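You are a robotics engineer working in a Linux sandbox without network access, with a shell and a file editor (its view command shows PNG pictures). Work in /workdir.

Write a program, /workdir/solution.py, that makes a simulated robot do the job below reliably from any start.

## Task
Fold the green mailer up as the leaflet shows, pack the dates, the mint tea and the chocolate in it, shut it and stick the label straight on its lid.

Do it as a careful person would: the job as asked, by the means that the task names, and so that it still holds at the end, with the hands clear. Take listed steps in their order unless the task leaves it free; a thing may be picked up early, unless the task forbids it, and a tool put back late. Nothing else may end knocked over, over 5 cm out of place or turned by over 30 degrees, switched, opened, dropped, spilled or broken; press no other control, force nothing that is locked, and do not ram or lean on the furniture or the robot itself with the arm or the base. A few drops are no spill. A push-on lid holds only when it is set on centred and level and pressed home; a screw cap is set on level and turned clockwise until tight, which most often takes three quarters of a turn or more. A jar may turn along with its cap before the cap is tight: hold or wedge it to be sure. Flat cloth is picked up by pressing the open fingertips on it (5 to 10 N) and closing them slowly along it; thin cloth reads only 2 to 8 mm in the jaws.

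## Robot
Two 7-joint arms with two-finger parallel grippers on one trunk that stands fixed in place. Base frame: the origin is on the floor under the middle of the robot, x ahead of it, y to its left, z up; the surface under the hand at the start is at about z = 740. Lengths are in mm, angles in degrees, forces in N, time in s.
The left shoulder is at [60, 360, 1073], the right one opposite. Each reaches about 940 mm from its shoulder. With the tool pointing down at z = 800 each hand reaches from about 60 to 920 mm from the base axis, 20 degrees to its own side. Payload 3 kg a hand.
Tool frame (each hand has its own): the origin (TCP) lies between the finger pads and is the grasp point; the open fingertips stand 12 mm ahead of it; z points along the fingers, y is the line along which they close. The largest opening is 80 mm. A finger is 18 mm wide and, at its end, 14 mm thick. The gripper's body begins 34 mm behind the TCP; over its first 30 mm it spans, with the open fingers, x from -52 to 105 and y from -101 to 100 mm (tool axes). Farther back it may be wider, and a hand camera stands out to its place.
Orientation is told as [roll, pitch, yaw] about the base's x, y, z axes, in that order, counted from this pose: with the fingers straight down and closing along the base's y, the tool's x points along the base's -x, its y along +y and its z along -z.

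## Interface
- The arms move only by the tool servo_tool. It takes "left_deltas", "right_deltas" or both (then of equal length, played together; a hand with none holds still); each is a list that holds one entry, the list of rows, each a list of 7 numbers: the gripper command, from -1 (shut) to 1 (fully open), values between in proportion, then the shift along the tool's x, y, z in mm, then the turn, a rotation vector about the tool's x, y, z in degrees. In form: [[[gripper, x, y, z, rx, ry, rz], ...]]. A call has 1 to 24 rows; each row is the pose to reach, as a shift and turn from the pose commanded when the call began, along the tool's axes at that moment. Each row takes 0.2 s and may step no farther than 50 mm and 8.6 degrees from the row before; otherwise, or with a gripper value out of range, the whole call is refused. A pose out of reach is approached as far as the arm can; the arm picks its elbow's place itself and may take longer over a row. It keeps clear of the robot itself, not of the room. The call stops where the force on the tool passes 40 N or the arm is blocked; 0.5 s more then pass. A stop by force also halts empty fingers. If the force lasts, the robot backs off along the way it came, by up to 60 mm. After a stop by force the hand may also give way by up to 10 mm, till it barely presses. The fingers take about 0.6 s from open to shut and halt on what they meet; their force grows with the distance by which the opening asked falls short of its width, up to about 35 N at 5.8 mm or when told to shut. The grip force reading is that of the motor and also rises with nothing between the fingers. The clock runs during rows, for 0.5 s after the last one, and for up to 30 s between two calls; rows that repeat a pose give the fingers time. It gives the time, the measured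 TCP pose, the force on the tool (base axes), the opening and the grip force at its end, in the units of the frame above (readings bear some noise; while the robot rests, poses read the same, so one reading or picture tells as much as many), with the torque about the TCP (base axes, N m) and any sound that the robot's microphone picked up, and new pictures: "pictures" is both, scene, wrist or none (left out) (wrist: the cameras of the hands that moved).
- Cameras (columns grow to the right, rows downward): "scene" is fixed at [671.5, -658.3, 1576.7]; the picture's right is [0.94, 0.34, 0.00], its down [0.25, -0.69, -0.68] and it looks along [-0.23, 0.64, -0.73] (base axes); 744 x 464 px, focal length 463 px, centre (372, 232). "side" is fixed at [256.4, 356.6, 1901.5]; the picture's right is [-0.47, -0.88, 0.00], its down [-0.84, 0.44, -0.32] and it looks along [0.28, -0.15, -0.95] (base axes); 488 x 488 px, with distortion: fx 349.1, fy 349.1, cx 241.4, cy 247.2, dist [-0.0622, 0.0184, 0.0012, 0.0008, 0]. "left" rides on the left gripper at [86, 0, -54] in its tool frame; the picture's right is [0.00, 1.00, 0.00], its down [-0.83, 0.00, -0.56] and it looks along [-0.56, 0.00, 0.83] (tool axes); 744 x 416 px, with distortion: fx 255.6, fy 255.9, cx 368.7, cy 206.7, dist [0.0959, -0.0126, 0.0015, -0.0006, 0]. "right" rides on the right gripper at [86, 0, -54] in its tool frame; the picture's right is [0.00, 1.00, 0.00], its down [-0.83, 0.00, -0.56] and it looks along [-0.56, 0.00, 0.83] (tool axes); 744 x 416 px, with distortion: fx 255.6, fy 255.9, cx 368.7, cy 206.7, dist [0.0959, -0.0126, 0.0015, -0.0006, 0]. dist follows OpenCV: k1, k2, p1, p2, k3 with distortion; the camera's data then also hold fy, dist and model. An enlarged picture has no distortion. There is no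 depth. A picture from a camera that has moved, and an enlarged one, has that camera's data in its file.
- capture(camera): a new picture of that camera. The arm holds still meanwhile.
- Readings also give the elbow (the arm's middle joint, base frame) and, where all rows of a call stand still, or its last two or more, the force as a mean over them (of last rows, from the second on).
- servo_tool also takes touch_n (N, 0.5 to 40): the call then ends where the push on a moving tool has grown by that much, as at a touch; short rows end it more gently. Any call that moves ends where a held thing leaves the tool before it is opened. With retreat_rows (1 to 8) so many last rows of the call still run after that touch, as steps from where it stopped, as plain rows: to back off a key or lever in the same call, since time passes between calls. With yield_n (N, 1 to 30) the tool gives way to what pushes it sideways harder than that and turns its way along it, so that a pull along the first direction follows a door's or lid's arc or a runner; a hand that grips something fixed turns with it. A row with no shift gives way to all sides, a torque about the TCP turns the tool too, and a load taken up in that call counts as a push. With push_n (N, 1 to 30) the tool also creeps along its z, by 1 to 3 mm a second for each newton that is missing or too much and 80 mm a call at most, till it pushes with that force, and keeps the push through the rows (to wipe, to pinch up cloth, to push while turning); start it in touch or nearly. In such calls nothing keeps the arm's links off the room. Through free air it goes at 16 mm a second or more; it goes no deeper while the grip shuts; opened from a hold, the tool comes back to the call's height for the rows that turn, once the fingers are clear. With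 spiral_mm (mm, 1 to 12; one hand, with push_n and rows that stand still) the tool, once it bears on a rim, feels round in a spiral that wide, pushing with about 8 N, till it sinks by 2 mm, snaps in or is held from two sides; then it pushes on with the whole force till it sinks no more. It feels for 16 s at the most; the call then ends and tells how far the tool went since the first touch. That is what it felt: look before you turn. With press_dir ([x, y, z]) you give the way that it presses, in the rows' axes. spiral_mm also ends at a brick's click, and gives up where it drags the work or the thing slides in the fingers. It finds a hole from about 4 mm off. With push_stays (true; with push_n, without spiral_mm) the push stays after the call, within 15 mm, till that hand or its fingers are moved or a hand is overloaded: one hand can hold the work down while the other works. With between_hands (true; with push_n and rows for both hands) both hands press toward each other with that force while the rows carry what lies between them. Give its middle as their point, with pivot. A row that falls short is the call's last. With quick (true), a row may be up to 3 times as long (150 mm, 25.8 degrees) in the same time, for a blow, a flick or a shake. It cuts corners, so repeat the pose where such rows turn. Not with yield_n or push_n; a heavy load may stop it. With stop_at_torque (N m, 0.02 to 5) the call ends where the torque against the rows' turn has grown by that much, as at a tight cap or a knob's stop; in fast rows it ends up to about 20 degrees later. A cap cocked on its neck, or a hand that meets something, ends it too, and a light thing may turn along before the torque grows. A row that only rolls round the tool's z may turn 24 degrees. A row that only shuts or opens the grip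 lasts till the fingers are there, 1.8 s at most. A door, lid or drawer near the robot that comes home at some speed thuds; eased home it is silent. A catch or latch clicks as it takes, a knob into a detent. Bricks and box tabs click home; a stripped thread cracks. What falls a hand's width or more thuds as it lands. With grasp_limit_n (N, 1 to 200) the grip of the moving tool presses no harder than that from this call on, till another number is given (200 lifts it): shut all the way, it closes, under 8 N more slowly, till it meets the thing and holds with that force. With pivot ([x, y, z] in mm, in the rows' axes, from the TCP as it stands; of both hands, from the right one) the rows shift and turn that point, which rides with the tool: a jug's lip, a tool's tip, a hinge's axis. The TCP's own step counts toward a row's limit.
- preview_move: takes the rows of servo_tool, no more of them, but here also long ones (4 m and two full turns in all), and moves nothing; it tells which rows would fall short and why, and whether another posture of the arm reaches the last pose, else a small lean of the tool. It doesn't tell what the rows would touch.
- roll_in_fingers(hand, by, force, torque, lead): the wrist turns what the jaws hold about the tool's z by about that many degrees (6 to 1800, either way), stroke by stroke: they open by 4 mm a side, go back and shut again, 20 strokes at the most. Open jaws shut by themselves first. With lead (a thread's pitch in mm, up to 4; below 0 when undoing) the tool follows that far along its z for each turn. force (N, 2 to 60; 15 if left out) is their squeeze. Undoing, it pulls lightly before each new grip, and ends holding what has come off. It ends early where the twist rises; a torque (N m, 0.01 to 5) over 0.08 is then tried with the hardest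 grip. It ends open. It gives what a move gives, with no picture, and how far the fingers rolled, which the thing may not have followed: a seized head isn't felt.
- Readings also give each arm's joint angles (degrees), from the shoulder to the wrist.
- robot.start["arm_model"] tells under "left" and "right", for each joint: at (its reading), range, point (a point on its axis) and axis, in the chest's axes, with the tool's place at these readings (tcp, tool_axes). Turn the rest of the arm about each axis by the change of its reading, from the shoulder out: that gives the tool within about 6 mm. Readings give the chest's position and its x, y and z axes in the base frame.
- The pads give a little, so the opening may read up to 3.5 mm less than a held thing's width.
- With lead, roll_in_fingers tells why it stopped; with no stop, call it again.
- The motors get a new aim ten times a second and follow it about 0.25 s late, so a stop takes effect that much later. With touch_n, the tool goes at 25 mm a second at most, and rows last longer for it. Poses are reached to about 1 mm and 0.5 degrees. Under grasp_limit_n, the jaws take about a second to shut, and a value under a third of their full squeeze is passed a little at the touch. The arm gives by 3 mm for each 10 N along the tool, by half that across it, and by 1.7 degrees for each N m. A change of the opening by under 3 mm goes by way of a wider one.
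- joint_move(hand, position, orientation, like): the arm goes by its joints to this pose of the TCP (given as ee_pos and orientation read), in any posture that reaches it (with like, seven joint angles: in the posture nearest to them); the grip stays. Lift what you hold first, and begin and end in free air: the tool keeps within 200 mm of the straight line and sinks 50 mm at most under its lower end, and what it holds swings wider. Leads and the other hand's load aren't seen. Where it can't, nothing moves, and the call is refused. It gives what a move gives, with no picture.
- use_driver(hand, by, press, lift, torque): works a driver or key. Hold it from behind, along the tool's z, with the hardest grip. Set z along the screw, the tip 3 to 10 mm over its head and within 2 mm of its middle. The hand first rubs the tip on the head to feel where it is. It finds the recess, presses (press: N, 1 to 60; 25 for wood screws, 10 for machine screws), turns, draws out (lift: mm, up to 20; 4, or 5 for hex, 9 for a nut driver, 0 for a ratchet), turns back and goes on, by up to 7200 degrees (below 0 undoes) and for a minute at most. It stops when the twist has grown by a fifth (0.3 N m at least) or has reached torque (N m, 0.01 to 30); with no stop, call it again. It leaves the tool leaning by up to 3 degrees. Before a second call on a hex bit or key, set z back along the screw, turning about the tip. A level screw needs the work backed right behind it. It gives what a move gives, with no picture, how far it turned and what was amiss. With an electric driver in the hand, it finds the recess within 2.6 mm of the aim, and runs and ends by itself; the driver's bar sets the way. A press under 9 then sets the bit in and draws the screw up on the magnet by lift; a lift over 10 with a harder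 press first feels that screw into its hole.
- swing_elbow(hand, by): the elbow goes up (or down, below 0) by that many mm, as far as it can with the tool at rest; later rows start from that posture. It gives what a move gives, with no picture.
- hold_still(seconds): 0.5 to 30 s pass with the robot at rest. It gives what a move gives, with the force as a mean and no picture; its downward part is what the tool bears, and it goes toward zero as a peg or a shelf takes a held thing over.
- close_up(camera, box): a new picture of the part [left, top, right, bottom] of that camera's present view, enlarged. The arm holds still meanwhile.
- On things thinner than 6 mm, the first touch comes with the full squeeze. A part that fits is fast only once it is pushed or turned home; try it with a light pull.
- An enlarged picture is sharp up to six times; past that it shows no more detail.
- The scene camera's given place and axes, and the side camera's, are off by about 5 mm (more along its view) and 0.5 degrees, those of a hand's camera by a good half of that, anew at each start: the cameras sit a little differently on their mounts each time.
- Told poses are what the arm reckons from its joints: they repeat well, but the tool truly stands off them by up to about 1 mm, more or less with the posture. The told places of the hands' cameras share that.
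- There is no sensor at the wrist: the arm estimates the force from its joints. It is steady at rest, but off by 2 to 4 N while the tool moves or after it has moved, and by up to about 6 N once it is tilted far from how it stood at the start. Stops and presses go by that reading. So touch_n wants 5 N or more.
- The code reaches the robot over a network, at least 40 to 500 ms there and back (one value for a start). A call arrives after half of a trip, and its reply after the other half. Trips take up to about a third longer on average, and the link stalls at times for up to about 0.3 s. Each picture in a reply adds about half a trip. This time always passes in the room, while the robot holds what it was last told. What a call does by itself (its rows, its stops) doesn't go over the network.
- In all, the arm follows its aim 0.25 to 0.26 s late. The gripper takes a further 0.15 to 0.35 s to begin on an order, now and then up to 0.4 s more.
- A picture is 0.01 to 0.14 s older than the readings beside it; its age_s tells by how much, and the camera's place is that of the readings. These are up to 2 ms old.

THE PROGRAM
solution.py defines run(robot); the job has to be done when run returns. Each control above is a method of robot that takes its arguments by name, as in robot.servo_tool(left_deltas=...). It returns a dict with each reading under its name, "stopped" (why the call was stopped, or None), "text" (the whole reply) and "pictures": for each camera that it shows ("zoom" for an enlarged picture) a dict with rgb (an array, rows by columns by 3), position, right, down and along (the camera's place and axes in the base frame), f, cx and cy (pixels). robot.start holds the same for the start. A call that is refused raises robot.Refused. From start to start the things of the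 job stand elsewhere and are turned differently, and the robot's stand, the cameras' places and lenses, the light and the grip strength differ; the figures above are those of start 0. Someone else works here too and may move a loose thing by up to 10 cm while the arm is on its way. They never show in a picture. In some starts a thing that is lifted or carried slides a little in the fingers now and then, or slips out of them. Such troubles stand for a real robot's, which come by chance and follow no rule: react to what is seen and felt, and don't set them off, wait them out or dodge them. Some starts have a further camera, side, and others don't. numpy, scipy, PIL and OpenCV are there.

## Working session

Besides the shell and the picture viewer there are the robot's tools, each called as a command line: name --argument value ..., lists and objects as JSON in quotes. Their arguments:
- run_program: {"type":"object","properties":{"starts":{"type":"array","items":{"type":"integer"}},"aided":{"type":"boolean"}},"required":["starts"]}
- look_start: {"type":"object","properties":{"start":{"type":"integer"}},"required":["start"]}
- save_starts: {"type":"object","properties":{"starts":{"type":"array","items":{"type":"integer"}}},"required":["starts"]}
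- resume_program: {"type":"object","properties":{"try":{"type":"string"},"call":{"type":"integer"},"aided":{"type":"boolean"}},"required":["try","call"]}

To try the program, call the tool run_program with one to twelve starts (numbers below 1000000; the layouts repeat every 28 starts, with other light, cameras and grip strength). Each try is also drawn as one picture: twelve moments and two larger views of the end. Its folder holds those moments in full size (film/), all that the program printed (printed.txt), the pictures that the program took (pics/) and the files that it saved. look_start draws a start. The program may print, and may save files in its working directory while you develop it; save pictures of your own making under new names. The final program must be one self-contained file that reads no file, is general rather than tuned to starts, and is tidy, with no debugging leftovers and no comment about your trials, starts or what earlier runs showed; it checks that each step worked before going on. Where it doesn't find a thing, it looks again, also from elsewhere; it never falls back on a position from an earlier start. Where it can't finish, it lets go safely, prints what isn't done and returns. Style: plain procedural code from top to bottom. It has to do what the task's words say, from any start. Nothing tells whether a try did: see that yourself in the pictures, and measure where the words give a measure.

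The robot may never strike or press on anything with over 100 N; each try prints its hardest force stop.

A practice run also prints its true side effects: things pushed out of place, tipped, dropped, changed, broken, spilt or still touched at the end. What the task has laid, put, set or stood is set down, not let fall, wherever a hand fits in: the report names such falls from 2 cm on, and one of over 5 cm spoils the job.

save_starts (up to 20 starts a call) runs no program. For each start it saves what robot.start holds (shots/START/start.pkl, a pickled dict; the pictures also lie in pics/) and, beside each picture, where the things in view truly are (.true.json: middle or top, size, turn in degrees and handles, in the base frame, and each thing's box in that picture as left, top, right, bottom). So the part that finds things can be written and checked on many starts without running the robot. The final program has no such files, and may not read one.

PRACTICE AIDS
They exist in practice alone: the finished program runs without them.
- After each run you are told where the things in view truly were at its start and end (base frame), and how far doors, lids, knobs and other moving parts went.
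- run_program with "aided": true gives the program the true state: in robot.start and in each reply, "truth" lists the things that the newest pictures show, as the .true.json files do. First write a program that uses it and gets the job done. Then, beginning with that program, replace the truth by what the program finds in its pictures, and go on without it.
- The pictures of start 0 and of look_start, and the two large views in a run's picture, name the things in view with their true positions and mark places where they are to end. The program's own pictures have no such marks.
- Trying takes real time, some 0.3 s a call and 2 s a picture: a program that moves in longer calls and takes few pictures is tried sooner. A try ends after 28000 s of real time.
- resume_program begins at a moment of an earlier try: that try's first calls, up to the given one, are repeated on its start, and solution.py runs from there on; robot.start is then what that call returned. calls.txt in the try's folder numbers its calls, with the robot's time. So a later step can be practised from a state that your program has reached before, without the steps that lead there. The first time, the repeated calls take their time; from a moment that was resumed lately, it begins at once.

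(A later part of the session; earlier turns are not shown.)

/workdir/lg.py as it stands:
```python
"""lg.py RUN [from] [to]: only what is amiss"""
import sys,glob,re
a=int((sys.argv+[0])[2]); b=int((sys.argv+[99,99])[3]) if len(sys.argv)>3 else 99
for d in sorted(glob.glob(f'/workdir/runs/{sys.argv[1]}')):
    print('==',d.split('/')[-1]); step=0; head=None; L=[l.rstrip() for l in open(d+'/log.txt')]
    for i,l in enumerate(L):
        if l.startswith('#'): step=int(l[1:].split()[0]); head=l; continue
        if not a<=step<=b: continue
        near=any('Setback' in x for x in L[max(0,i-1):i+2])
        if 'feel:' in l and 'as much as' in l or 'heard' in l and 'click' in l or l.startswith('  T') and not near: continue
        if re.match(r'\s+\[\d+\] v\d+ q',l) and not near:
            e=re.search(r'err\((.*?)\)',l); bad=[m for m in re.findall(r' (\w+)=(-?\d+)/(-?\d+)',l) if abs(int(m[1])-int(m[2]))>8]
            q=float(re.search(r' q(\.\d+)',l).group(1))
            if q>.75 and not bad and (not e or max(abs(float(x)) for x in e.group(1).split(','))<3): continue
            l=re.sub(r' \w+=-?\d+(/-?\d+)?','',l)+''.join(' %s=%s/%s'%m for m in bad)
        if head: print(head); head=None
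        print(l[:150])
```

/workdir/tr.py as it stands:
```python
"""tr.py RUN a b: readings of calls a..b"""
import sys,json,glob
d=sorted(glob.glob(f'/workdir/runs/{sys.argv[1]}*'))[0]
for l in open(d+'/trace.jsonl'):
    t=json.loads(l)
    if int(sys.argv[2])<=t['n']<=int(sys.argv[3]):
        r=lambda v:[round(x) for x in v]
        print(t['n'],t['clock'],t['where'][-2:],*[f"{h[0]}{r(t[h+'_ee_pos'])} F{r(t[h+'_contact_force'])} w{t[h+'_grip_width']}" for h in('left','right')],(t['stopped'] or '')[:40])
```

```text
truly, at the end (base frame, mm): green mailer middle [436.0, 113.0, 741.0], turned -97.0 degrees; dates middle [439.0, 107.0, 751.0], turned -97.0 degrees; green mailer inside top [440.0, 113.0, 743.0], turned -97.0 degrees; mint tea middle [438.0, 112.0, 767.0], turned -97.0 degrees; chocolate middle [438.0, 111.0, 783.0], turned -97.0 degrees; label middle [435.0, 97.0, 814.0], turned -97.0 degrees; green mailer left wall top middle [448.0, 213.0, 815.0], turned to 85.6 degrees (shut 90.0, open 0.0); green mailer right wall top middle [423.0, 14.0, 814.0], turned to 94.4 degrees (shut 90.0, open 0.0); green mailer right outer wall middle [423.0, 10.0, 778.0], turned to 89.7 degrees (shut 90.0, open 0.0); green mailer left outer wall middle [448.0, 216.0, 778.0], turned to 89.6 degrees (shut 90.0, open 0.0); green mailer left front ear middle [416.0, 216.0, 778.0], turned to 89.4 degrees (shut 90.0, open 0.0); green mailer right front ear middle [392.0, 18.0, 778.0], turned to 89.4 degrees (shut 90.0, open 0.0); green mailer right lid wing middle [427.0, 23.0, 785.0], turned to 92.9 degrees (shut 90.0, open 0.0); green mailer left lid wing middle [449.0, 202.0, 785.0], turned to 93.8 degrees (shut 90.0, open 0.0); green mailer left inner wall middle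 [447.0, 209.0, 779.0], turned to 93.8 degrees (shut 90.0, open 0.0); green mailer right inner wall middle [424.0, 17.0, 778.0], turned to 85.0 degrees (shut 90.0, open 0.0)
truly, parts that move: green mailer right back ear turns from 90 (shut) to 0 (open) degrees: 0 at the start, -27.8 to 147.3 on the way, 89.5 at the end; green mailer right inner wall turns from 90 (shut) to 0 (open) degrees: 0 at the start, 0 to 112.2 on the way, 85 at the end; green mailer right wall top turns from 90 (shut) to 0 (open) degrees: 0 at the start, 0 to 94.6 on the way, 94.4 at the end; green mailer right lid wing turns from 90 (shut) to 0 (open) degrees: 0 at the start, 0 to 159.2 on the way, 92.9 at the end; green mailer right outer wall turns from 90 (shut) to 0 (open) degrees: -0 at the start, -0 to 90.4 on the way, 89.7 at the end; green mailer left inner wall turns from 90 (shut) to 0 (open) degrees: 0 at the start, -0.1 to 112.8 on the way, 93.8 at the end; green mailer left wall top turns from 90 (shut) to 0 (open) degrees: -0 at the start, -0.6 to 92.1 on the way, 85.6 at the end; green mailer left back ear turns from 90 (shut) to 0 (open) degrees: 0 at the start, -27.8 to 148.7 on the way, 89.5 at the end

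start 618693: the program ran to its end; ended at 966 s after 479 calls; force stops 0; side effects: none; picture: runs/090_start618693/film.png
truly, at the start (base frame, mm): green mailer middle [445.0, 16.0, 741.0], turned -88.0 degrees; dates middle [592.0, 603.0, 757.0], turned -13.0 degrees; green mailer inside top [449.0, 16.0, 743.0], turned -88.0 degrees; mint tea middle [573.0, 520.0, 757.0], turned -13.0 degrees; chocolate middle [553.0, 438.0, 757.0], turned -13.0 degrees; label middle [482.0, -319.0, 815.0], turned -104.0 degrees; green mailer left inner wall middle [438.0, 235.0, 741.0], turned to 0.0 degrees (shut 90.0, open 0.0); green mailer left wall top middle [439.0, 196.0, 741.0], turned to 0.0 degrees (shut 90.0, open 0.0); green mailer lid middle [619.0, 22.0, 741.0], turned to -0.0 degrees (shut 90.0, open 0.0); green mailer tuck flap middle [702.0, 25.0, 741.0], turned to -0.0 degrees (shut 90.0, open 0.0); beige work board middle [573.0, 520.0, 744.0], turned -13.0 degrees; green mailer right lid wing middle [622.0, -97.0, 741.0], turned to 0.0 degrees (shut 90.0, open 0.0); green mailer left outer wall middle [440.0, 156.0, 741.0], turned to -0.0 degrees (shut 90.0, open 0.0); green mailer back wall middle [533.0, 19.0, 741.0], turned to -0.0 degrees (shut 90.0, open 0.0); green mailer right back ear middle [535.0, -104.0, 741.0], turned to 0.0 degrees (shut 90.0, open 0.0); green mailer left front ear middle [354.0, 136.0, 741.0], turned to -0.0 degrees (shut 90.0, open 0.0)
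truly, at the end (base frame, mm): green mailer middle [471.0, 25.0, 741.0], turned -91.0 degrees; dates middle [476.0, 29.0, 751.0], turned -91.0 degrees; green mailer inside top [475.0, 25.0, 743.0], turned -91.0 degrees; mint tea middle [476.0, 27.0, 767.0], turned -92.0 degrees; chocolate middle [477.0, 27.0, 783.0], turned -91.0 degrees; label middle [470.0, 10.0, 814.0], turned -93.0 degrees; green mailer right wall top middle [469.0, -75.0, 814.0], turned to 94.5 degrees (shut 90.0, open 0.0); green mailer left wall top middle [473.0, 125.0, 815.0], turned to 87.8 degrees (shut 90.0, open 0.0); green mailer right outer wall middle [468.0, -78.0, 778.0], turned to 89.7 degrees (shut 90.0, open 0.0); green mailer left outer wall middle [473.0, 129.0, 778.0], turned to 89.6 degrees (shut 90.0, open 0.0); green mailer right front ear middle [437.0, -74.0, 778.0], turned to 89.4 degrees (shut 90.0, open 0.0); green mailer right lid wing middle [471.0, -64.0, 786.0], turned to 95.0 degrees (shut 90.0, open 0.0); green mailer left front ear middle [441.0, 126.0, 778.0], turned to 89.4 degrees (shut 90.0, open 0.0); green mailer left lid wing middle [475.0, 115.0, 785.0], turned to 94.2 degrees (shut 90.0, open 0.0); green mailer right inner wall middle [469.0, -71.0, 778.0], turned to 84.9 degrees (shut 90.0, open 0.0); green mailer left inner wall middle [473.0, 122.0, 779.0], turned to 91.6 degrees (shut 90.0, open 0.0)
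truly, parts that move: green mailer left inner wall turns from 90 (shut) to 0 (open) degrees: 0 at the start, -0.2 to 110.7 on the way, 91.6 at the end; green mailer left wall top turns from 90 (shut) to 0 (open) degrees: 0 at the start, -0.6 to 91.6 on the way, 87.8 at the end; green mailer lid turns from 90 (shut) to 0 (open) degrees: -0 at the start, -95.5 to 93 on the way, 91.6 at the end; green mailer tuck flap turns from 90 (shut) to 0 (open) degrees: -0 at the start, -0 to 99.4 on the way, 87.9 at the end; green mailer right lid wing turns from 90 (shut) to 0 (open) degrees: 0 at the start, 0 to 162.8 on the way, 95 at the end; green mailer left outer wall turns from 90 (shut) to 0 (open) degrees: -0 at the start, -0.1 to 90.4 on the way, 89.6 at the end; green mailer back wall turns from 90 (shut) to 0 (open) degrees: -0 at the start, -0 to 148.2 on the way, 91.1 at the end; green mailer right back ear turns from 90 (shut) to 0 (open) degrees: 0 at the start, -27.8 to 149.6 on the way, 89.5 at the end

start 541780: the program ran to its end; ended at 1052 s after 514 calls; force stops 0; side effects: none; picture: runs/090_start541780/film.png
truly, at the start (base frame, mm): green mailer middle [606.0, 13.0, 741.0], turned 64.0 degrees; dates middle [530.0, 392.0, 757.0], turned 173.0 degrees; green mailer inside top [603.0, 15.0, 743.0], turned 64.0 degrees; mint tea middle [540.0, 476.0, 757.0], turned 173.0 degrees; chocolate middle [551.0, 561.0, 757.0], turned 173.0 degrees; label middle [431.0, -315.0, 815.0], turned -81.0 degrees; green mailer left back ear middle [474.0, -59.0, 741.0], turned to 0.0 degrees (shut 90.0, open 0.0); green mailer left outer wall middle [545.0, -113.0, 741.0], turned to -0.0 degrees (shut 90.0, open 0.0); green mailer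 left lid wing middle [398.0, -17.0, 741.0], turned to 0.0 degrees (shut 90.0, open 0.0); green mailer left wall top middle [527.0, -149.0, 741.0], turned to 0.0 degrees (shut 90.0, open 0.0); green mailer back wall middle [527.0, 52.0, 741.0], turned to -0.0 degrees (shut 90.0, open 0.0); green mailer left inner wall middle [510.0, -183.0, 741.0], turned to 0.0 degrees (shut 90.0, open 0.0); green mailer lid middle [449.0, 90.0, 741.0], turned to -0.0 degrees (shut 90.0, open 0.0); green mailer left front ear middle [630.0, -135.0, 741.0], turned to -0.0 degrees (shut 90.0, open 0.0); label feeder middle [478.0, -307.0, 777.0], turned -81.0 degrees; green mailer front wall middle [685.0, -26.0, 741.0], turned to 0.0 degrees (shut 90.0, open 0.0)
truly, at the end (base frame, mm): green mailer middle [427.0, 15.0, 741.0], turned -85.0 degrees; dates middle [432.0, 18.0, 751.0], turned 95.0 degrees; green mailer inside top [431.0, 15.0, 743.0], turned -85.0 degrees; mint tea middle [431.0, 15.0, 767.0], turned 95.0 degrees; chocolate middle [432.0, 15.0, 783.0], turned 95.0 degrees; label middle [429.0, 0.0, 814.0], turned -87.0 degrees; green mailer left wall top middle [419.0, 115.0, 815.0], turned to 85.7 degrees (shut 90.0, open 0.0); green mailer right wall top middle [435.0, -85.0, 814.0], turned to 93.3 degrees (shut 90.0, open 0.0); green mailer left outer wall middle [419.0, 118.0, 778.0], turned to 89.6 degrees (shut 90.0, open 0.0); green mailer right outer wall middle [436.0, -88.0, 778.0], turned to 89.6 degrees (shut 90.0, open 0.0); green mailer right lid wing middle [437.0, -75.0, 785.0], turned to 93.2 degrees (shut 90.0, open 0.0); green mailer left lid wing middle [423.0, 104.0, 786.0], turned to 94.9 degrees (shut 90.0, open 0.0); green mailer left inner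 wall middle [420.0, 111.0, 779.0], turned to 93.7 degrees (shut 90.0, open 0.0); green mailer left front ear middle [388.0, 112.0, 778.0], turned to 89.4 degrees (shut 90.0, open 0.0); green mailer right front ear middle [404.0, -88.0, 778.0], turned to 89.4 degrees (shut 90.0, open 0.0); green mailer right inner wall middle [435.0, -81.0, 779.0], turned to 86.1 degrees (shut 90.0, open 0.0)
truly, parts that move: green mailer left back ear turns from 90 (shut) to 0 (open) degrees: 0 at the start, -27.4 to 150 on the way, 89.5 at the end; green mailer left outer wall turns from 90 (shut) to 0 (open) degrees: -0 at the start, -0 to 90.3 on the way, 89.6 at the end; green mailer left lid wing turns from 90 (shut) to 0 (open) degrees: 0 at the start, -8.1 to 162.3 on the way, 94.9 at the end; green mailer left wall top turns from 90 (shut) to 0 (open) degrees: 0 at the start, -0.6 to 90 on the way, 85.7 at the end; green mailer back wall turns from 90 (shut) to 0 (open) degrees: -0 at the start, -0 to 147.6 on the way, 91.1 at the end; green mailer left inner wall turns from 90 (shut) to 0 (open) degrees: 0 at the start, 0 to 109 on the way, 93.7 at the end; green mailer lid turns from 90 (shut) to 0 (open) degrees: -0 at the start, -95.4 to 93.2 on the way, 91.6 at the end; green mailer left front ear turns from 90 (shut) to 0 (open) degrees: -0 at the start, -16.7 to 149 on the way, 89.4 at the end

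start 952156: the program ran to its end; ended at 1081 s after 529 calls; force stops 1, the hardest at 40 N; side effects: none; picture: runs/090_start952156/film.png
truly, at the start (base frame, mm): green mailer middle [602.0, -81.0, 741.0], turned -118.0 degrees; dates middle [563.0, 395.0, 757.0], turned 4.0 degrees; green mailer inside top [606.0, -83.0, 743.0], turned -118.0 degrees; mint tea middle [569.0, 310.0, 757.0], turned 4.0 degrees; chocolate middle [574.0, 225.0, 757.0], turned 4.0 degrees; label middle [571.0, -457.0, 815.0], turned -123.0 degrees; beige work board middle [569.0, 310.0, 744.0], turned 4.0 degrees; green mailer left front ear middle [582.0, 68.0, 741.0], turned to -0.0 degrees (shut 90.0, open 0.0); green mailer right back ear middle [622.0, -230.0, 741.0], turned to 0.0 degrees (shut 90.0, open 0.0); green mailer right outer wall middle [537.0, -205.0, 741.0], turned to -0.0 degrees (shut 90.0, open 0.0); green mailer right wall top middle [519.0, -241.0, 741.0], turned to 0.0 degrees (shut 90.0, open 0.0); green mailer right lid wing middle [701.0, -267.0, 741.0], turned to 0.0 degrees (shut 90.0, open 0.0); green mailer right inner wall middle [501.0, -275.0, 741.0], turned to 0.0 degrees (shut 90.0, open 0.0); green mailer left inner wall middle [703.0, 113.0, 741.0], turned to 0.0 degrees (shut 90.0, open 0.0); leaflet middle [822.0, 291.0, 873.0], turned -75.0 degrees; green mailer left wall top middle [685.0, 78.0, 741.0], turned to 0.0 degrees (shut 90.0, open 0.0)
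truly, at the end (base frame, mm): green mailer middle [487.0, -105.0, 741.0], turned -86.0 degrees; dates middle [492.0, -100.0, 751.0], turned -86.0 degrees; green mailer inside top [491.0, -105.0, 743.0], turned -86.0 degrees; mint tea middle [490.0, -102.0, 767.0], turned -87.0 degrees; chocolate middle [491.0, -101.0, 783.0], turned -86.0 degrees; label middle [487.0, -121.0, 814.0], turned -87.0 degrees; green mailer right wall top middle [495.0, -205.0, 814.0], turned to 94.6 degrees (shut 90.0, open 0.0); green mailer left wall top middle [480.0, -5.0, 815.0], turned to 85.0 degrees (shut 90.0, open 0.0); green mailer right outer wall middle [495.0, -208.0, 778.0], turned to 89.7 degrees (shut 90.0, open 0.0); green mailer left outer wall middle [480.0, -2.0, 778.0], turned to 89.6 degrees (shut 90.0, open 0.0); green mailer right front ear middle [463.0, -207.0, 778.0], turned to 89.4 degrees (shut 90.0, open 0.0); green mailer right lid wing middle [496.0, -195.0, 785.0], turned to 94.1 degrees (shut 90.0, open 0.0); green mailer left front ear middle [448.0, -7.0, 778.0], turned to 89.4 degrees (shut 90.0, open 0.0); green mailer left lid wing middle [483.0, -14.0, 785.0], turned to 92.3 degrees (shut 90.0, open 0.0); green mailer right inner wall middle [494.0, -201.0, 778.0], turned to 84.8 degrees (shut 90.0, open 0.0); green mailer left inner wall middle [480.0, -9.0, 779.0], turned to 94.4 degrees (shut 90.0, open 0.0)
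truly, parts that move: green mailer left front ear turns from 90 (shut) to 0 (open) degrees: -0 at the start, -17.8 to 154.9 on the way, 89.4 at the end; green mailer right back ear turns from 90 (shut) to 0 (open) degrees: 0 at the start, -27.8 to 147.2 on the way, 89.5 at the end; green mailer right outer wall turns from 90 (shut) to 0 (open) degrees: -0 at the start, -0 to 90.3 on the way, 89.7 at the end; green mailer right wall top turns from 90 (shut) to 0 (open) degrees: 0 at the start, -0.1 to 94.9 on the way, 94.6 at the end; green mailer right lid wing turns from 90 (shut) to 0 (open) degrees: 0 at the start, 0 to 161.9 on the way, 94.1 at the end; green mailer right inner wall turns from 90 (shut) to 0 (open) degrees: 0 at the start, -0.1 to 109.6 on the way, 84.8 at the end; green mailer left inner wall turns from 90 (shut) to 0 (open) degrees: 0 at the start, -0.1 to 109.8 on the way, 94.4 at the end; green mailer left wall top turns from 90 (shut) to 0 (open) degrees: 0 at the start, -0.6 to 92.6 on the way, 85 at the end

start 556662: the program ran to its end; ended at 1335 s after 556 calls; force stops 2, the hardest at 40 N; side effects: none; picture: runs/090_start556662/film.png
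truly, at the start (base frame, mm): green mailer middle [608.0, -91.0, 741.0], turned -107.0 degrees; dates middle [492.0, 386.0, 757.0], turned 58.0 degrees; green mailer inside top [612.0, -93.0, 743.0], turned -107.0 degrees; mint tea middle [564.0, 341.0, 757.0], turned 58.0 degrees; chocolate middle [636.0, 297.0, 757.0], turned 58.0 degrees; label middle [527.0, -460.0, 815.0], turned -69.0 degrees; green mailer right outer wall middle [567.0, -225.0, 741.0], turned to -0.0 degrees (shut 90.0, open 0.0); green mailer right wall top middle [555.0, -263.0, 741.0], turned to 0.0 degrees (shut 90.0, open 0.0); green mailer right back ear middle [654.0, -234.0, 741.0], turned to 0.0 degrees (shut 90.0, open 0.0); green mailer right inner wall middle [543.0, -300.0, 741.0], turned to 0.0 degrees (shut 90.0, open 0.0); green mailer right front ear middle [489.0, -183.0, 741.0], turned to -0.0 degrees (shut 90.0, open 0.0); label feeder middle [572.0, -443.0, 777.0], turned -69.0 degrees; green mailer right lid wing middle [739.0, -257.0, 741.0], turned to 0.0 degrees (shut 90.0, open 0.0); green mailer back wall middle [693.0, -118.0, 741.0], turned to -0.0 degrees (shut 90.0, open 0.0); green mailer front wall middle [525.0, -65.0, 741.0], turned to 0.0 degrees (shut 90.0, open 0.0); beige work board middle [564.0, 341.0, 744.0], turned 58.0 degrees
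truly, at the end (base frame, mm): green mailer middle [489.0, -36.0, 741.0], turned -91.0 degrees; dates middle [493.0, -33.0, 751.0], turned -91.0 degrees; green mailer inside top [493.0, -37.0, 743.0], turned -91.0 degrees; mint tea middle [494.0, -35.0, 767.0], turned 89.0 degrees; chocolate middle [493.0, -35.0, 783.0], turned 89.0 degrees; label middle [487.0, -54.0, 814.0], turned -92.0 degrees; green mailer right wall top middle [487.0, -137.0, 814.0], turned to 94.6 degrees (shut 90.0, open 0.0); green mailer left wall top middle [491.0, 64.0, 815.0], turned to 86.5 degrees (shut 90.0, open 0.0); green mailer right outer wall middle [487.0, -140.0, 778.0], turned to 89.7 degrees (shut 90.0, open 0.0); green mailer left outer wall middle [491.0, 67.0, 778.0], turned to 89.6 degrees (shut 90.0, open 0.0); green mailer right front ear middle [455.0, -136.0, 778.0], turned to 89.4 degrees (shut 90.0, open 0.0); green mailer right lid wing middle [489.0, -127.0, 785.0], turned to 92.9 degrees (shut 90.0, open 0.0); green mailer left front ear middle [459.0, 64.0, 778.0], turned to 89.4 degrees (shut 90.0, open 0.0); green mailer left lid wing middle [494.0, 54.0, 785.0], turned to 93.9 degrees (shut 90.0, open 0.0); green mailer right inner wall middle [487.0, -133.0, 778.0], turned to 84.8 degrees (shut 90.0, open 0.0); green mailer left inner wall middle [491.0, 60.0, 779.0], turned to 93.0 degrees (shut 90.0, open 0.0)
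truly, parts that move: green mailer right outer wall turns from 90 (shut) to 0 (open) degrees: -0 at the start, -0 to 90.4 on the way, 89.7 at the end; green mailer right wall top turns from 90 (shut) to 0 (open) degrees: 0 at the start, -0.1 to 95.1 on the way, 94.6 at the end; green mailer right back ear turns from 90 (shut) to 0 (open) degrees: 0 at the start, -27.6 to 145.3 on the way, 89.5 at the end; green mailer right inner wall turns from 90 (shut) to 0 (open) degrees: 0 at the start, -0.1 to 111.3 on the way, 84.8 at the end; green mailer right front ear turns from 90 (shut) to 0 (open) degrees: -0 at the start, -15.4 to 147.4 on the way, 89.4 at the end; green mailer right lid wing turns from 90 (shut) to 0 (open) degrees: 0 at the start, 0 to 161.4 on the way, 92.9 at the end; green mailer back wall turns from 90 (shut) to 0 (open) degrees: -0 at the start, -0 to 147.7 on the way, 91.1 at the end; green mailer front wall turns from 90 (shut) to 0 (open) degrees: 0 at the start, 0 to 143.7 on the way, 84.9 at the end

start 734496: the program ran to its end; ended at 1408 s after 568 calls; force stops 1, the hardest at 40 N; side effects: none; picture: runs/090_start734496/film.png
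truly, at the start (base frame, mm): green mailer middle [644.0, 0.0, 741.0], turned 94.0 degrees; dates middle [421.0, 379.0, 757.0], turned 121.0 degrees; green mailer inside top [640.0, 0.0, 743.0], turned 94.0 degrees; mint tea middle [494.0, 422.0, 757.0], turned 121.0 degrees; chocolate middle [567.0, 465.0, 757.0], turned 120.0 degrees; label middle [514.0, -341.0, 815.0], turned -64.0 degrees; green mailer tuck flap middle [387.0, -18.0, 741.0], turned to -0.0 degrees (shut 90.0, open 0.0); green mailer lid middle [470.0, -12.0, 741.0], turned to -0.0 degrees (shut 90.0, open 0.0); beige work board middle [494.0, 422.0, 744.0], turned 121.0 degrees; green mailer left lid wing middle [479.0, -131.0, 741.0], turned to 0.0 degrees (shut 90.0, open 0.0); green mailer right inner wall middle [629.0, 218.0, 741.0], turned to 0.0 degrees (shut 90.0, open 0.0); green mailer right lid wing middle [463.0, 107.0, 741.0], turned to 0.0 degrees (shut 90.0, open 0.0); green mailer back wall middle [556.0, -6.0, 741.0], turned to -0.0 degrees (shut 90.0, open 0.0); green mailer right wall top middle [631.0, 180.0, 741.0], turned to 0.0 degrees (shut 90.0, open 0.0); green mailer left back ear middle [566.0, -128.0, 741.0], turned to 0.0 degrees (shut 90.0, open 0.0); green mailer right back ear middle [549.0, 117.0, 741.0], turned to 0.0 degrees (shut 90.0, open 0.0)
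truly, at the end (base frame, mm): green mailer middle [468.0, 24.0, 741.0], turned -90.0 degrees; dates middle [472.0, 28.0, 751.0], turned 90.0 degrees; mint tea middle [473.0, 24.0, 767.0], turned 90.0 degrees; chocolate middle [472.0, 22.0, 783.0], turned 90.0 degrees; label middle [466.0, 8.0, 814.0], turned -90.0 degrees; green mailer left wall top middle [468.0, 125.0, 815.0], turned to 84.6 degrees (shut 90.0, open 0.0); green mailer right wall top middle [468.0, -76.0, 814.0], turned to 94.5 degrees (shut 90.0, open 0.0); green mailer right outer wall middle [468.0, -79.0, 778.0], turned to 89.7 degrees (shut 90.0, open 0.0); green mailer left outer wall middle [468.0, 128.0, 778.0], turned to 89.6 degrees (shut 90.0, open 0.0); green mailer left front ear middle [436.0, 125.0, 778.0], turned to 89.4 degrees (shut 90.0, open 0.0); green mailer right front ear middle [436.0, -76.0, 778.0], turned to 89.4 degrees (shut 90.0, open 0.0); green mailer right lid wing middle [470.0, -66.0, 785.0], turned to 93.4 degrees (shut 90.0, open 0.0); green mailer left lid wing middle [471.0, 114.0, 786.0], turned to 95.8 degrees (shut 90.0, open 0.0); green mailer left inner wall middle [468.0, 121.0, 780.0], turned to 94.8 degrees (shut 90.0, open 0.0); green mailer right inner wall middle [468.0, -72.0, 778.0], turned to 84.9 degrees (shut 90.0, open 0.0); green mailer left back ear middle [496.0, 124.0, 776.0], turned to 89.5 degrees (shut 90.0, open 0.0)
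truly, parts that move: green mailer tuck flap turns from 90 (shut) to 0 (open) degrees: -0 at the start, -0 to 99.7 on the way, 87.9 at the end; green mailer lid turns from 90 (shut) to 0 (open) degrees: -0 at the start, -93.2 to 93.3 on the way, 91.6 at the end; green mailer left lid wing turns from 90 (shut) to 0 (open) degrees: 0 at the start, -8.3 to 162.4 on the way, 95.8 at the end; green mailer right inner wall turns from 90 (shut) to 0 (open) degrees: 0 at the start, 0 to 109.6 on the way, 84.9 at the end; green mailer right lid wing turns from 90 (shut) to 0 (open) degrees: 0 at the start, 0 to 159.8 on the way, 93.4 at the end; green mailer back wall turns from 90 (shut) to 0 (open) degrees: -0 at the start, -0 to 147.6 on the way, 91.1 at the end; green mailer right wall top turns from 90 (shut) to 0 (open) degrees: 0 at the start, 0 to 94.9 on the way, 94.5 at the end; green mailer left back ear turns from 90 (shut) to 0 (open) degrees: 0 at the start, -27.3 to 152.6 on the way, 89.5 at the end

start 192325: the program ran to its end; ended at 1138 s after 556 calls; force stops 0; side effects: none; picture: runs/090_start192325/film.png
truly, at the start (base frame, mm): green mailer middle [571.0, 131.0, 741.0], turned 127.0 degrees; dates middle [627.0, 370.0, 757.0], turned -166.0 degrees; green mailer inside top [568.0, 129.0, 743.0], turned 127.0 degrees; mint tea middle [607.0, 452.0, 757.0], turned -166.0 degrees; chocolate middle [587.0, 535.0, 757.0], turned -166.0 degrees; label middle [519.0, -329.0, 815.0], turned -100.0 degrees; green mailer left lid wing middle [503.0, -68.0, 741.0], turned to 0.0 degrees (shut 90.0, open 0.0); green mailer lid middle [431.0, 27.0, 741.0], turned to -0.0 degrees (shut 90.0, open 0.0); green mailer left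 back ear middle [575.0, -19.0, 741.0], turned to 0.0 degrees (shut 90.0, open 0.0); green mailer tuck flap middle [365.0, -22.0, 741.0], turned to -0.0 degrees (shut 90.0, open 0.0); green mailer back wall middle [501.0, 79.0, 741.0], turned to -0.0 degrees (shut 90.0, open 0.0); beige work board middle [607.0, 452.0, 744.0], turned -166.0 degrees; green mailer left outer wall middle [655.0, 19.0, 741.0], turned to -0.0 degrees (shut 90.0, open 0.0); green mailer left wall top middle [679.0, -13.0, 741.0], turned to 0.0 degrees (shut 90.0, open 0.0); green mailer right inner wall middle [441.0, 307.0, 741.0], turned to 0.0 degrees (shut 90.0, open 0.0); green mailer right lid wing middle [361.0, 123.0, 741.0], turned to 0.0 degrees (shut 90.0, open 0.0)
truly, at the end (base frame, mm): green mailer middle [465.0, 29.0, 741.0], turned -90.0 degrees; dates middle [469.0, 30.0, 751.0], turned 90.0 degrees; green mailer inside top [469.0, 29.0, 743.0], turned -90.0 degrees; mint tea middle [469.0, 28.0, 767.0], turned 90.0 degrees; chocolate middle [469.0, 28.0, 783.0], turned 90.0 degrees; label middle [466.0, 14.0, 814.0], turned -92.0 degrees; green mailer left wall top middle [464.0, 129.0, 815.0], turned to 85.8 degrees (shut 90.0, open 0.0); green mailer right wall top middle [465.0, -71.0, 815.0], turned to 87.4 degrees (shut 90.0, open 0.0); green mailer left outer wall middle [464.0, 132.0, 778.0], turned to 89.6 degrees (shut 90.0, open 0.0); green mailer right outer wall middle [465.0, -75.0, 778.0], turned to 89.6 degrees (shut 90.0, open 0.0); green mailer left front ear middle [432.0, 129.0, 779.0], turned to 89.4 degrees (shut 90.0, open 0.0); green mailer left lid wing middle [467.0, 120.0, 785.0], turned to 92.8 degrees (shut 90.0, open 0.0); green mailer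 right front ear middle [433.0, -71.0, 779.0], turned to 89.4 degrees (shut 90.0, open 0.0); green mailer right lid wing middle [467.0, -62.0, 785.0], turned to 93.0 degrees (shut 90.0, open 0.0); green mailer left inner wall middle [464.0, 125.0, 779.0], turned to 93.7 degrees (shut 90.0, open 0.0); green mailer right inner wall middle [465.0, -68.0, 779.0], turned to 92.0 degrees (shut 90.0, open 0.0)
truly, parts that move: green mailer left lid wing turns from 90 (shut) to 0 (open) degrees: 0 at the start, -8.9 to 159.4 on the way, 92.8 at the end; green mailer lid turns from 90 (shut) to 0 (open) degrees: -0 at the start, -92.2 to 93.7 on the way, 91.6 at the end; green mailer left back ear turns from 90 (shut) to 0 (open) degrees: 0 at the start, -27 to 151.3 on the way, 89.5 at the end; green mailer tuck flap turns from 90 (shut) to 0 (open) degrees: -0 at the start, -0.4 to 99.4 on the way, 87.9 at the end; green mailer back wall turns from 90 (shut) to 0 (open) degrees: -0 at the start, -0 to 147.5 on the way, 91.1 at the end; green mailer left outer wall turns from 90 (shut) to 0 (open) degrees: -0 at the start, -0.1 to 90.3 on the way, 89.6 at the end; green mailer left wall top turns from 90 (shut) to 0 (open) degrees: 0 at the start, -0.6 to 90 on the way, 85.8 at the end; green mailer right inner wall turns from 90 (shut) to 0 (open) degrees: 0 at the start, 0 to 109.3 on the way, 92 at the end
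```

```bash
cd /workdir && cp -r src src_090; python3 lg.py '090*' | cut -c1-230 | grep -v '^ *$' | head -70; grep -h "off square" runs/090*/log.txt | tr '\n' ' '
```

```text
== 090_start192325
#0 [0] t=0 finding the things
  dates v7 err [3.0, 0.0, 0.0, 0.0]
  mint tea v7 err [3.0, 3.0, 0.0, 0.0]
#2 [36] t=65 raising the back wall
  ![68] ['raise_back_wall:975', 'lay_out:874', 'let_go:789', 'park:770', 'raise_elbow:257'] ['right hand OOR: row 1']
#3 [94] t=181 folding the back wall
  [97] v35 q.98(342) (454,27,-2) err(-3.0,0.3,0.2) tilt13
#7 [136] t=279 folding the left ears
  ![150] ['fold_ears:1066'] stopped in row 15 (left hand): the held thing left the tool
#8 [166] t=341 rolling the left wall in
  [181] v53 q.96(220) (460,25,-1) err(1.3,-3.9,0.0)
  [187] v55 q.96(219) (460,26,-1) err(1.3,-4.4,0.2)
  [201] v58 q.99(175) (460,27,-1) err(0.3,-3.2,0.2)
#10 [211] t=436 folding the right ears
  ![230] ['fold_ears:1066'] stopped in row 15 (right hand): the held thing left the tool
#12 [275] t=570 folding the right wing
  ![283] ['fold_wing:1242', 'park:770', 'raise_elbow:257'] ['right hand OOR: row 1']
#14 [296] t=614 folding the tuck flap
  ![308] ['fold_tuck:1254', 'hold_side_wall:906', 'let_go:789', 'park:770', 'raise_elbow:257'] ['left hand OOR: row 1']
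#17 [352] t=746 packing the dates
  dates v94 err [-2.7, -2.3, 0.0, 0.0]
#19 [391] t=826 packing the chocolate
  ![400] ['pack:1419', 'take_good:1363'] stopped in row 11 (left hand): the held thing left the tool
Setback in packing the chocolate: stopped in row 11 (left hand): the held thing left the tool
  [409] v103 q.96(452) (468,29,0) err(-0.0,-1.4,0.0)
  chocolate v108 NONE [537.0, 521.0, 757.0]
  chocolate v109 err [-2.7, -1.6, 0.0, 1.0]
  chocolate v113 err [-1.7, -3.0, 0.0, 0.0]
#22 [480] t=1011 sticking the label on
  label v126 [-0.0, -0.3, 0.7, 0.0, -0.0, -0.4] ('err', [-0.6, 0.0, 0.7], np.float64(-0.4))
  label v127 [-0.2, -0.3, 0.6, 0.0, -0.0, -0.1] ('err', [-0.8, -0.3, 1.3], np.float64(-0.4))
  label v128 [3.0, -2.3, 0.4, -2.9, -4.2, 2.5] ('err', [-2.0, -1.6, 1.7], np.float64(1.6))
#23 [504] t=1074 pressing the label down
  label v132 [-0.1, 0.4, -0.9, -0.4, -2.7, -2.2] ('err', [-1.0, -2.0, 1.7], np.float64(0.2))
The label lies 2.2 degrees off square.
The mailer is folded, packed, shut and labelled.
END t= 1136.9
== 090_start226096
#0 [0] t=0 finding the things
  dates v7 err [3.0, 2.0, -0.2, 0.0]
  mint tea v7 err [3.0, 2.0, -0.2, 0.0]
#5 [94] t=198 folding the front wall
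  ![102] ['fold_front_wall:1048', 'park:770', 'raise_elbow:257'] ['right hand OOR: row 1']
#8 [143] t=306 rolling the left wall in
  ![175] ['roll_side_wall:1201', 'park:770', 'raise_elbow:257'] ['left hand OOR: row 1']
#10 [189] t=403 folding the right ears
  [193] v56 q.89(236) (466,-49,1) err(3.1,0.3,-0.3)
#14 [268] t=580 folding the tuck flap
  [272] v73 q.89(186) (473,70,0) err(5.0,1.7,0.2)
#15 [301] t=652 folding the left wing
  ![310] ['fold_wing:1242', 'park:770', 'raise_elbow:257'] ['left hand OOR: row 1']
#22 [422] t=922 sticking the label on
  label v111 [-0.9, -1.2, 0.5, 0.0, -0.0, 0.6] ('err', [-0.1, 0.8, 0.3], np.float64(-0.4))
  label v112 [-0.2, -0.3, 0.4, 0.0, -0.0, 0.2] ('err', [-0.4, 0.7, 0.6], np.float64(-0.3))
  label v113 [4.1, 1.2, 0.5, -1.9, -1.7, 0.2] ('err', [-0.1, 0.8, -0.0], np.float64(-1.5))
#23 [447] t=987 pressing the label down
  label v117 [-0.5, -1.6, -2.2, 0.0, -4.0, -0.7] ('err', [-0.7, 0.4, 0.7], np.float64(0.3))
The label lies 0.7 degrees off square.
The mailer is folded, packed, shut and labelled.
END t= 1053.5
== 090_start429739
#3 [70] t=135 folding the back wall
  [89] v35 q.83(229 LFE) (458,-49,2) err(-3.0,-0.5,0.1) tilt13
#8 [155] t=327 rolling the left wall in
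  ![187] ['roll_side_wall:1201', 'park:770', 'raise_elbow:257'] ['left hand OOR: row 1']
#10 [201] t=422 folding the right ears
  ![221] ['fold_ears:1066'] stopped in row 13 (right hand): the held thing left the tool
#11 [234] t=491 rolling the right wall in
  ![260] ['roll_side_wall:1201', 'park:770', 'raise_elbow:257'] ['right hand OOR: row 1']
The label lies 2.2 degrees off square. The label lies 0.7 degrees off square. The label lies 1.2 degrees off square. The label lies 1.7 degrees off square. The label lies 0.4 degrees off square. The label lies 1.8 degrees off square. The label lies 1.3 degrees off square. The label lies 0.1 degrees off square. The label lies 0.3 degrees off square. The label lies 1.9 degrees off square. The label lies 0.8 degrees off square. 
```

```bash
cd /workdir && sed -n '/^#11/,$p' runs/090_start624510/log.txt | cut -c1-220
```

```text
#11 [234] t=510 rolling the right wall in
  [248] v70 q.97(233) (484,52,-9) err(-0.7,-0.1,-0.2) B=84/83 RO=35 RI=4/1
  [254] v72 q.94(220) (485,52,-9) err(-0.5,0.6,-0.2) tilt2 B=93/91
  heard[262] ['latch_side_wall:1175'] click
  [268] v75 q.90(159 RW) (486,50,-9) err(0.3,0.3,-0.3) B=93/82 RW=4/80
  T LR=87 LI=93 RFE=89 RBE=89 RW=80 RO=90 RR=80 RI=99
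#12 [269] t=593 folding the right wing
  [278] v77 q.98(194) (486,51,-10) err(0.4,0.6,0.4) LI=90/96 RW=67/79
Setback in folding the right wing: the right wing stands at 67 degrees
  T L=-36 LR=83 LI=96
  [287] v79 q.91(261) (478,52,-10) err(-0.2,-0.3,0.3) LI=90/96 RW=67/79
  [290] v81 q.79(144 B L LW RW) (480,52,-10) err(2.3,-0.4,0.4) B=75/82 LI=90/96 RW=67/79
  [298] v83 q.92(178 L RW) (482,52,-9) err(0.1,0.2,-0.3) B=75/82 LI=90/96 RW=67/79
  ![299] ['fold_wing:1235'] stopped in row 23 (right hand): FORCE at 40 N
Setback in folding the right wing: stopped in row 23 (right hand): FORCE at 40 N
  T L=-17
  ![305] ['clear_away:1722', 'clear_away:1618', 'let_go:789', 'park:770', 'raise_elbow:257'] ['right hand OOR: row 1']
  [311] v85 q.96(404) (483,52,-9) err(-0.0,-0.0,-0.5) LI=90/96 RW=67/79 RI=90/99
  [314] v87 q.94(261) (483,53,-10) err(-0.4,0.6,-0.5) LI=90/96 RW=67/79
  [321] v89 q.98(203) (484,53,-9) err(-0.2,0.5,-0.2) LI=90/96 RW=67/79
  ![322] ['fold_wing:1235'] stopped in row 23 (right hand): FORCE at 40 N
Setback in folding the right wing: stopped in row 23 (right hand): FORCE at 40 N
  [332] v91 q.96(409) (485,52,-9) err(-0.2,-0.8,-0.4) LI=90/96 RW=67/79 RI=90/99
  [335] v93 q.95(271) (484,53,-9) err(-0.6,-0.1,-0.4) LI=90/96 RW=67/79
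  [342] v95 q.99(205) (485,53,-9) err(-0.1,1.0,-0.0) LI=90/96 RW=67/79
  ![343] ['fold_wing:1235'] stopped in row 24 (right hand): FORCE at 40 N
Setback in folding the right wing: stopped in row 24 (right hand): FORCE at 40 N
Not done: folding the right wing; changing hands; 
END t= 765.3
```

```bash
cd /workdir && python3 tr.py 090_start624510 248 280 | cut -c1-200; cat vw.py; python3 vw.py 090_start624510 71 72 74 75 76 77; grep -h " B=" runs/090*/log.txt | grep -E "RO=|LO=" | sed 's/.* B=/B=/' | cut -c1-16 | tr '\n' ';'; grep -c square_back runs/090*/trace.jsonl | tr '\n' ' '
```

```text
249 549.2 ['roll_side_wall:1192', 'square_back_wall:1116'] l[440, 117, 803] F[0, 0, 16] w2.7 r[555, -105, 862] F[0, 1, -4] w1.6 
250 552.5 ['roll_side_wall:1192', 'square_back_wall:1117'] l[439, 117, 803] F[-1, 0, 18] w2.7 r[517, -100, 865] F[1, -1, -3] w1.2 
251 555.1 ['roll_side_wall:1192', 'square_back_wall:1118'] l[440, 117, 803] F[-1, 0, 18] w2.7 r[530, -158, 926] F[1, -1, -4] w1.6 
252 558.8 ['square_back_wall:1119', 'park:769'] l[440, 117, 803] F[-2, -1, 18] w2.7 r[419, -224, 922] F[0, 0, -2] w80.0 
255 562.0 ['roll_side_wall:1196', 'curl_side_flap:1147'] l[440, 117, 803] F[-2, 0, 17] w2.7 r[420, -231, 826] F[1, 0, 0] w80.0 
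256 567.1 ['roll_side_wall:1196', 'curl_side_flap:1148'] l[440, 118, 803] F[-1, 2, 18] w2.7 r[442, -101, 884] F[1, -3, 1] w79.6 
257 572.0 ['roll_side_wall:1196', 'curl_side_flap:1149'] l[440, 118, 803] F[-1, 2, 17] w2.7 r[451, -47, 819] F[0, 0, 2] w79.6 
258 577.3 ['roll_side_wall:1196', 'curl_side_flap:1150'] l[440, 116, 803] F[-2, -4, 18] w2.7 r[457, -46, 791] F[-2, -2, 4] w10.9 
259 579.0 ['roll_side_wall:1199', 'latch_side_wall:1169'] l[440, 116, 803] F[-1, -5, 17] w2.7 r[456, -47, 791] F[2, 9, -2] w10.5 
260 580.5 ['roll_side_wall:1199', 'latch_side_wall:1170'] l[440, 115, 803] F[-2, -5, 17] w2.7 r[456, -47, 790] F[1, 4, -2] w9.0 
261 582.0 ['roll_side_wall:1199', 'latch_side_wall:1174'] l[440, 115, 803] F[0, -4, 18] w2.7 r[456, -47, 790] F[-3, 2, 12] w9.4 
262 585.0 ['roll_side_wall:1199', 'latch_side_wall:1175'] l[440, 116, 803] F[1, -3, 18] w2.7 r[458, -47, 783] F[-6, -3, 22] w9.4 
263 587.4 ['roll_side_wall:1199', 'latch_side_wall:1176'] l[440, 116, 803] F[-1, -2, 18] w2.7 r[458, -47, 783] F[0, 0, 1] w16.4 
264 590.1 ['roll_side_wall:1200'] l[440, 116, 803] F[-1, -3, 16] w2.7 r[458, -47, 836] F[1, -2, -1] w40.6 
265 592.8 ['roll_side_wall:1201', 'park:769'] l[440, 116, 803] F[-2, -3, 19] w2.7 r[433, -145, 922] F[1, 0, -3] w80.0 
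270 599.7 ['fold_wing:1235'] l[440, 116, 803] F[1, -5, 16] w2.7 r[532, -115, 874] F[0, -1, -4] w2.0 
271 605.2 ['fold_wing:1236'] l[440, 116, 803] F[0, -1, 18] w2.7 r[467, -45, 870] F[0, -3, -4] w2.0 
272 607.4 ['fold_wing:1236'] l[440, 116, 803] F[-1, -1, 17] w2.7 r[471, -16, 870] F[-2, -1, -4] w1.6 
273 610.1 ['fold_wing:1239'] l[440, 116, 803] F[0, -2, 19] w2.7 r[518, -21, 876] F[-7, 5, -1] w0.8 
274 615.8 ['fold_wing:1240', 'dwell:264'] l[441, 116, 803] F[1, -2, 17] w2.7 r[518, -22, 875] F[-6, 4, -1] w1.2 
275 619.1 ['fold_wing:1241'] l[440, 116, 803] F[2, 0, 19] w2.7 r[471, -111, 878] F[-1, 0, -2] w2.0 
276 624.0 ['fold_wing:1242', 'park:769'] l[440, 116, 803] F[2, -1, 16] w2.7 r[433, -147, 921] F[2, -1, 0] w80.0 
280 627.0 ['clear_away:1618', 'let_go:783'] l[440, 116, 803] F[3, -2, 17] w2.7 r[433, -147, 921] F[1, -2, 0] w80.0 
"""vw.py RUN id id ...: wrist views to pics/a.png"""
import sys,glob,pickle,cv2,numpy as np
d=sorted(glob.glob(f'/workdir/runs/{sys.argv[1]}*'))[0]; ids=[int(x) for x in sys.argv[2:]]; f=open(d+'/views.pkl','rb'); V={}
while 1:
    try: k,i,x=pickle.load(f)
    except EOFError: break
    if k=='view' and i in ids:
        im=cv2.imdecode(x['shot']['rgb'],1)[...,::-1].copy(); cv2.putText(im,f"v{i} {x['hand']} [{x['n']}]",(5,20),0,.6,(0,0,255),2); V[i]=im
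ims=[V[i] for i in ids]
if len(ims)%2: ims.append(ims[0]*0)
o=np.vstack([np.hstack(ims[i:i+2]) for i in range(0,len(ims),2)]); cv2.imwrite('/workdir/pics/a.png',cv2.resize(o,None,fx=.85,fy=.85,interpolation=cv2.INTER_AREA))
B=77/76 LO=35 LI;B=86 LFE=89 LO=9;B=89/88 RO=35 RI;B=79/78 LO=35 LI;B=86 LBE=89 LO=9;B=88/87 RO=35 RI;B=78/78 LO=35 LI;B=87 LBE=89 LO=9;B=89/88 RO=35 RI;B=79/78 LO=35 LI;B=87 LO=90 LR=90;B=88/88 RO=35 RI;B=79/78 LO=36 LI;B=86 LBE=89 LO=9;B=88/86 RO=35 RI;B=78/78 LO=34 LI;B=87 LBE=89 LO=9;B=89/87 RO=34 RI;B=78/78 LO=36 LI;B=87 LFE=89 LO=9;B=84/83 RO=35 RI;B=78/77 LO=35 LI;B=87 LBE=89 LO=9;B=89/87 RO=35 RI;B=77/76 LO=36 LI;B=87 LFE=89 LO=9;B=87/86 RO=36 RI;B=79/79 LO=36 LI;B=87 LBE=89 LO=9;B=88/87 RO=34 RI;B=78/78 LO=34 LI;B=86 LBE=89 LO=9;B=89/88 RO=35 RI;B=78/78 LO=35 LI;B=86 LBE=89 LO=9;B=88/86 RO=35 RI;runs/090_start192325/trace.jsonl:4 runs/090_start226096/trace.jsonl:4 runs/090_start429739/trace.jsonl:4 runs/090_start541780/trace.jsonl:4 runs/090_start556662/trace.jsonl:4 runs/090_start618693/trace.jsonl:4 runs/090_start624510/trace.jsonl:8 runs/090_start707167/trace.jsonl:4 runs/090_start734496/trace.jsonl:4 runs/090_start884090/trace.jsonl:4 runs/090_start938697/trace.jsonl:4 runs/090_start952156/trace.jsonl:4 
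```

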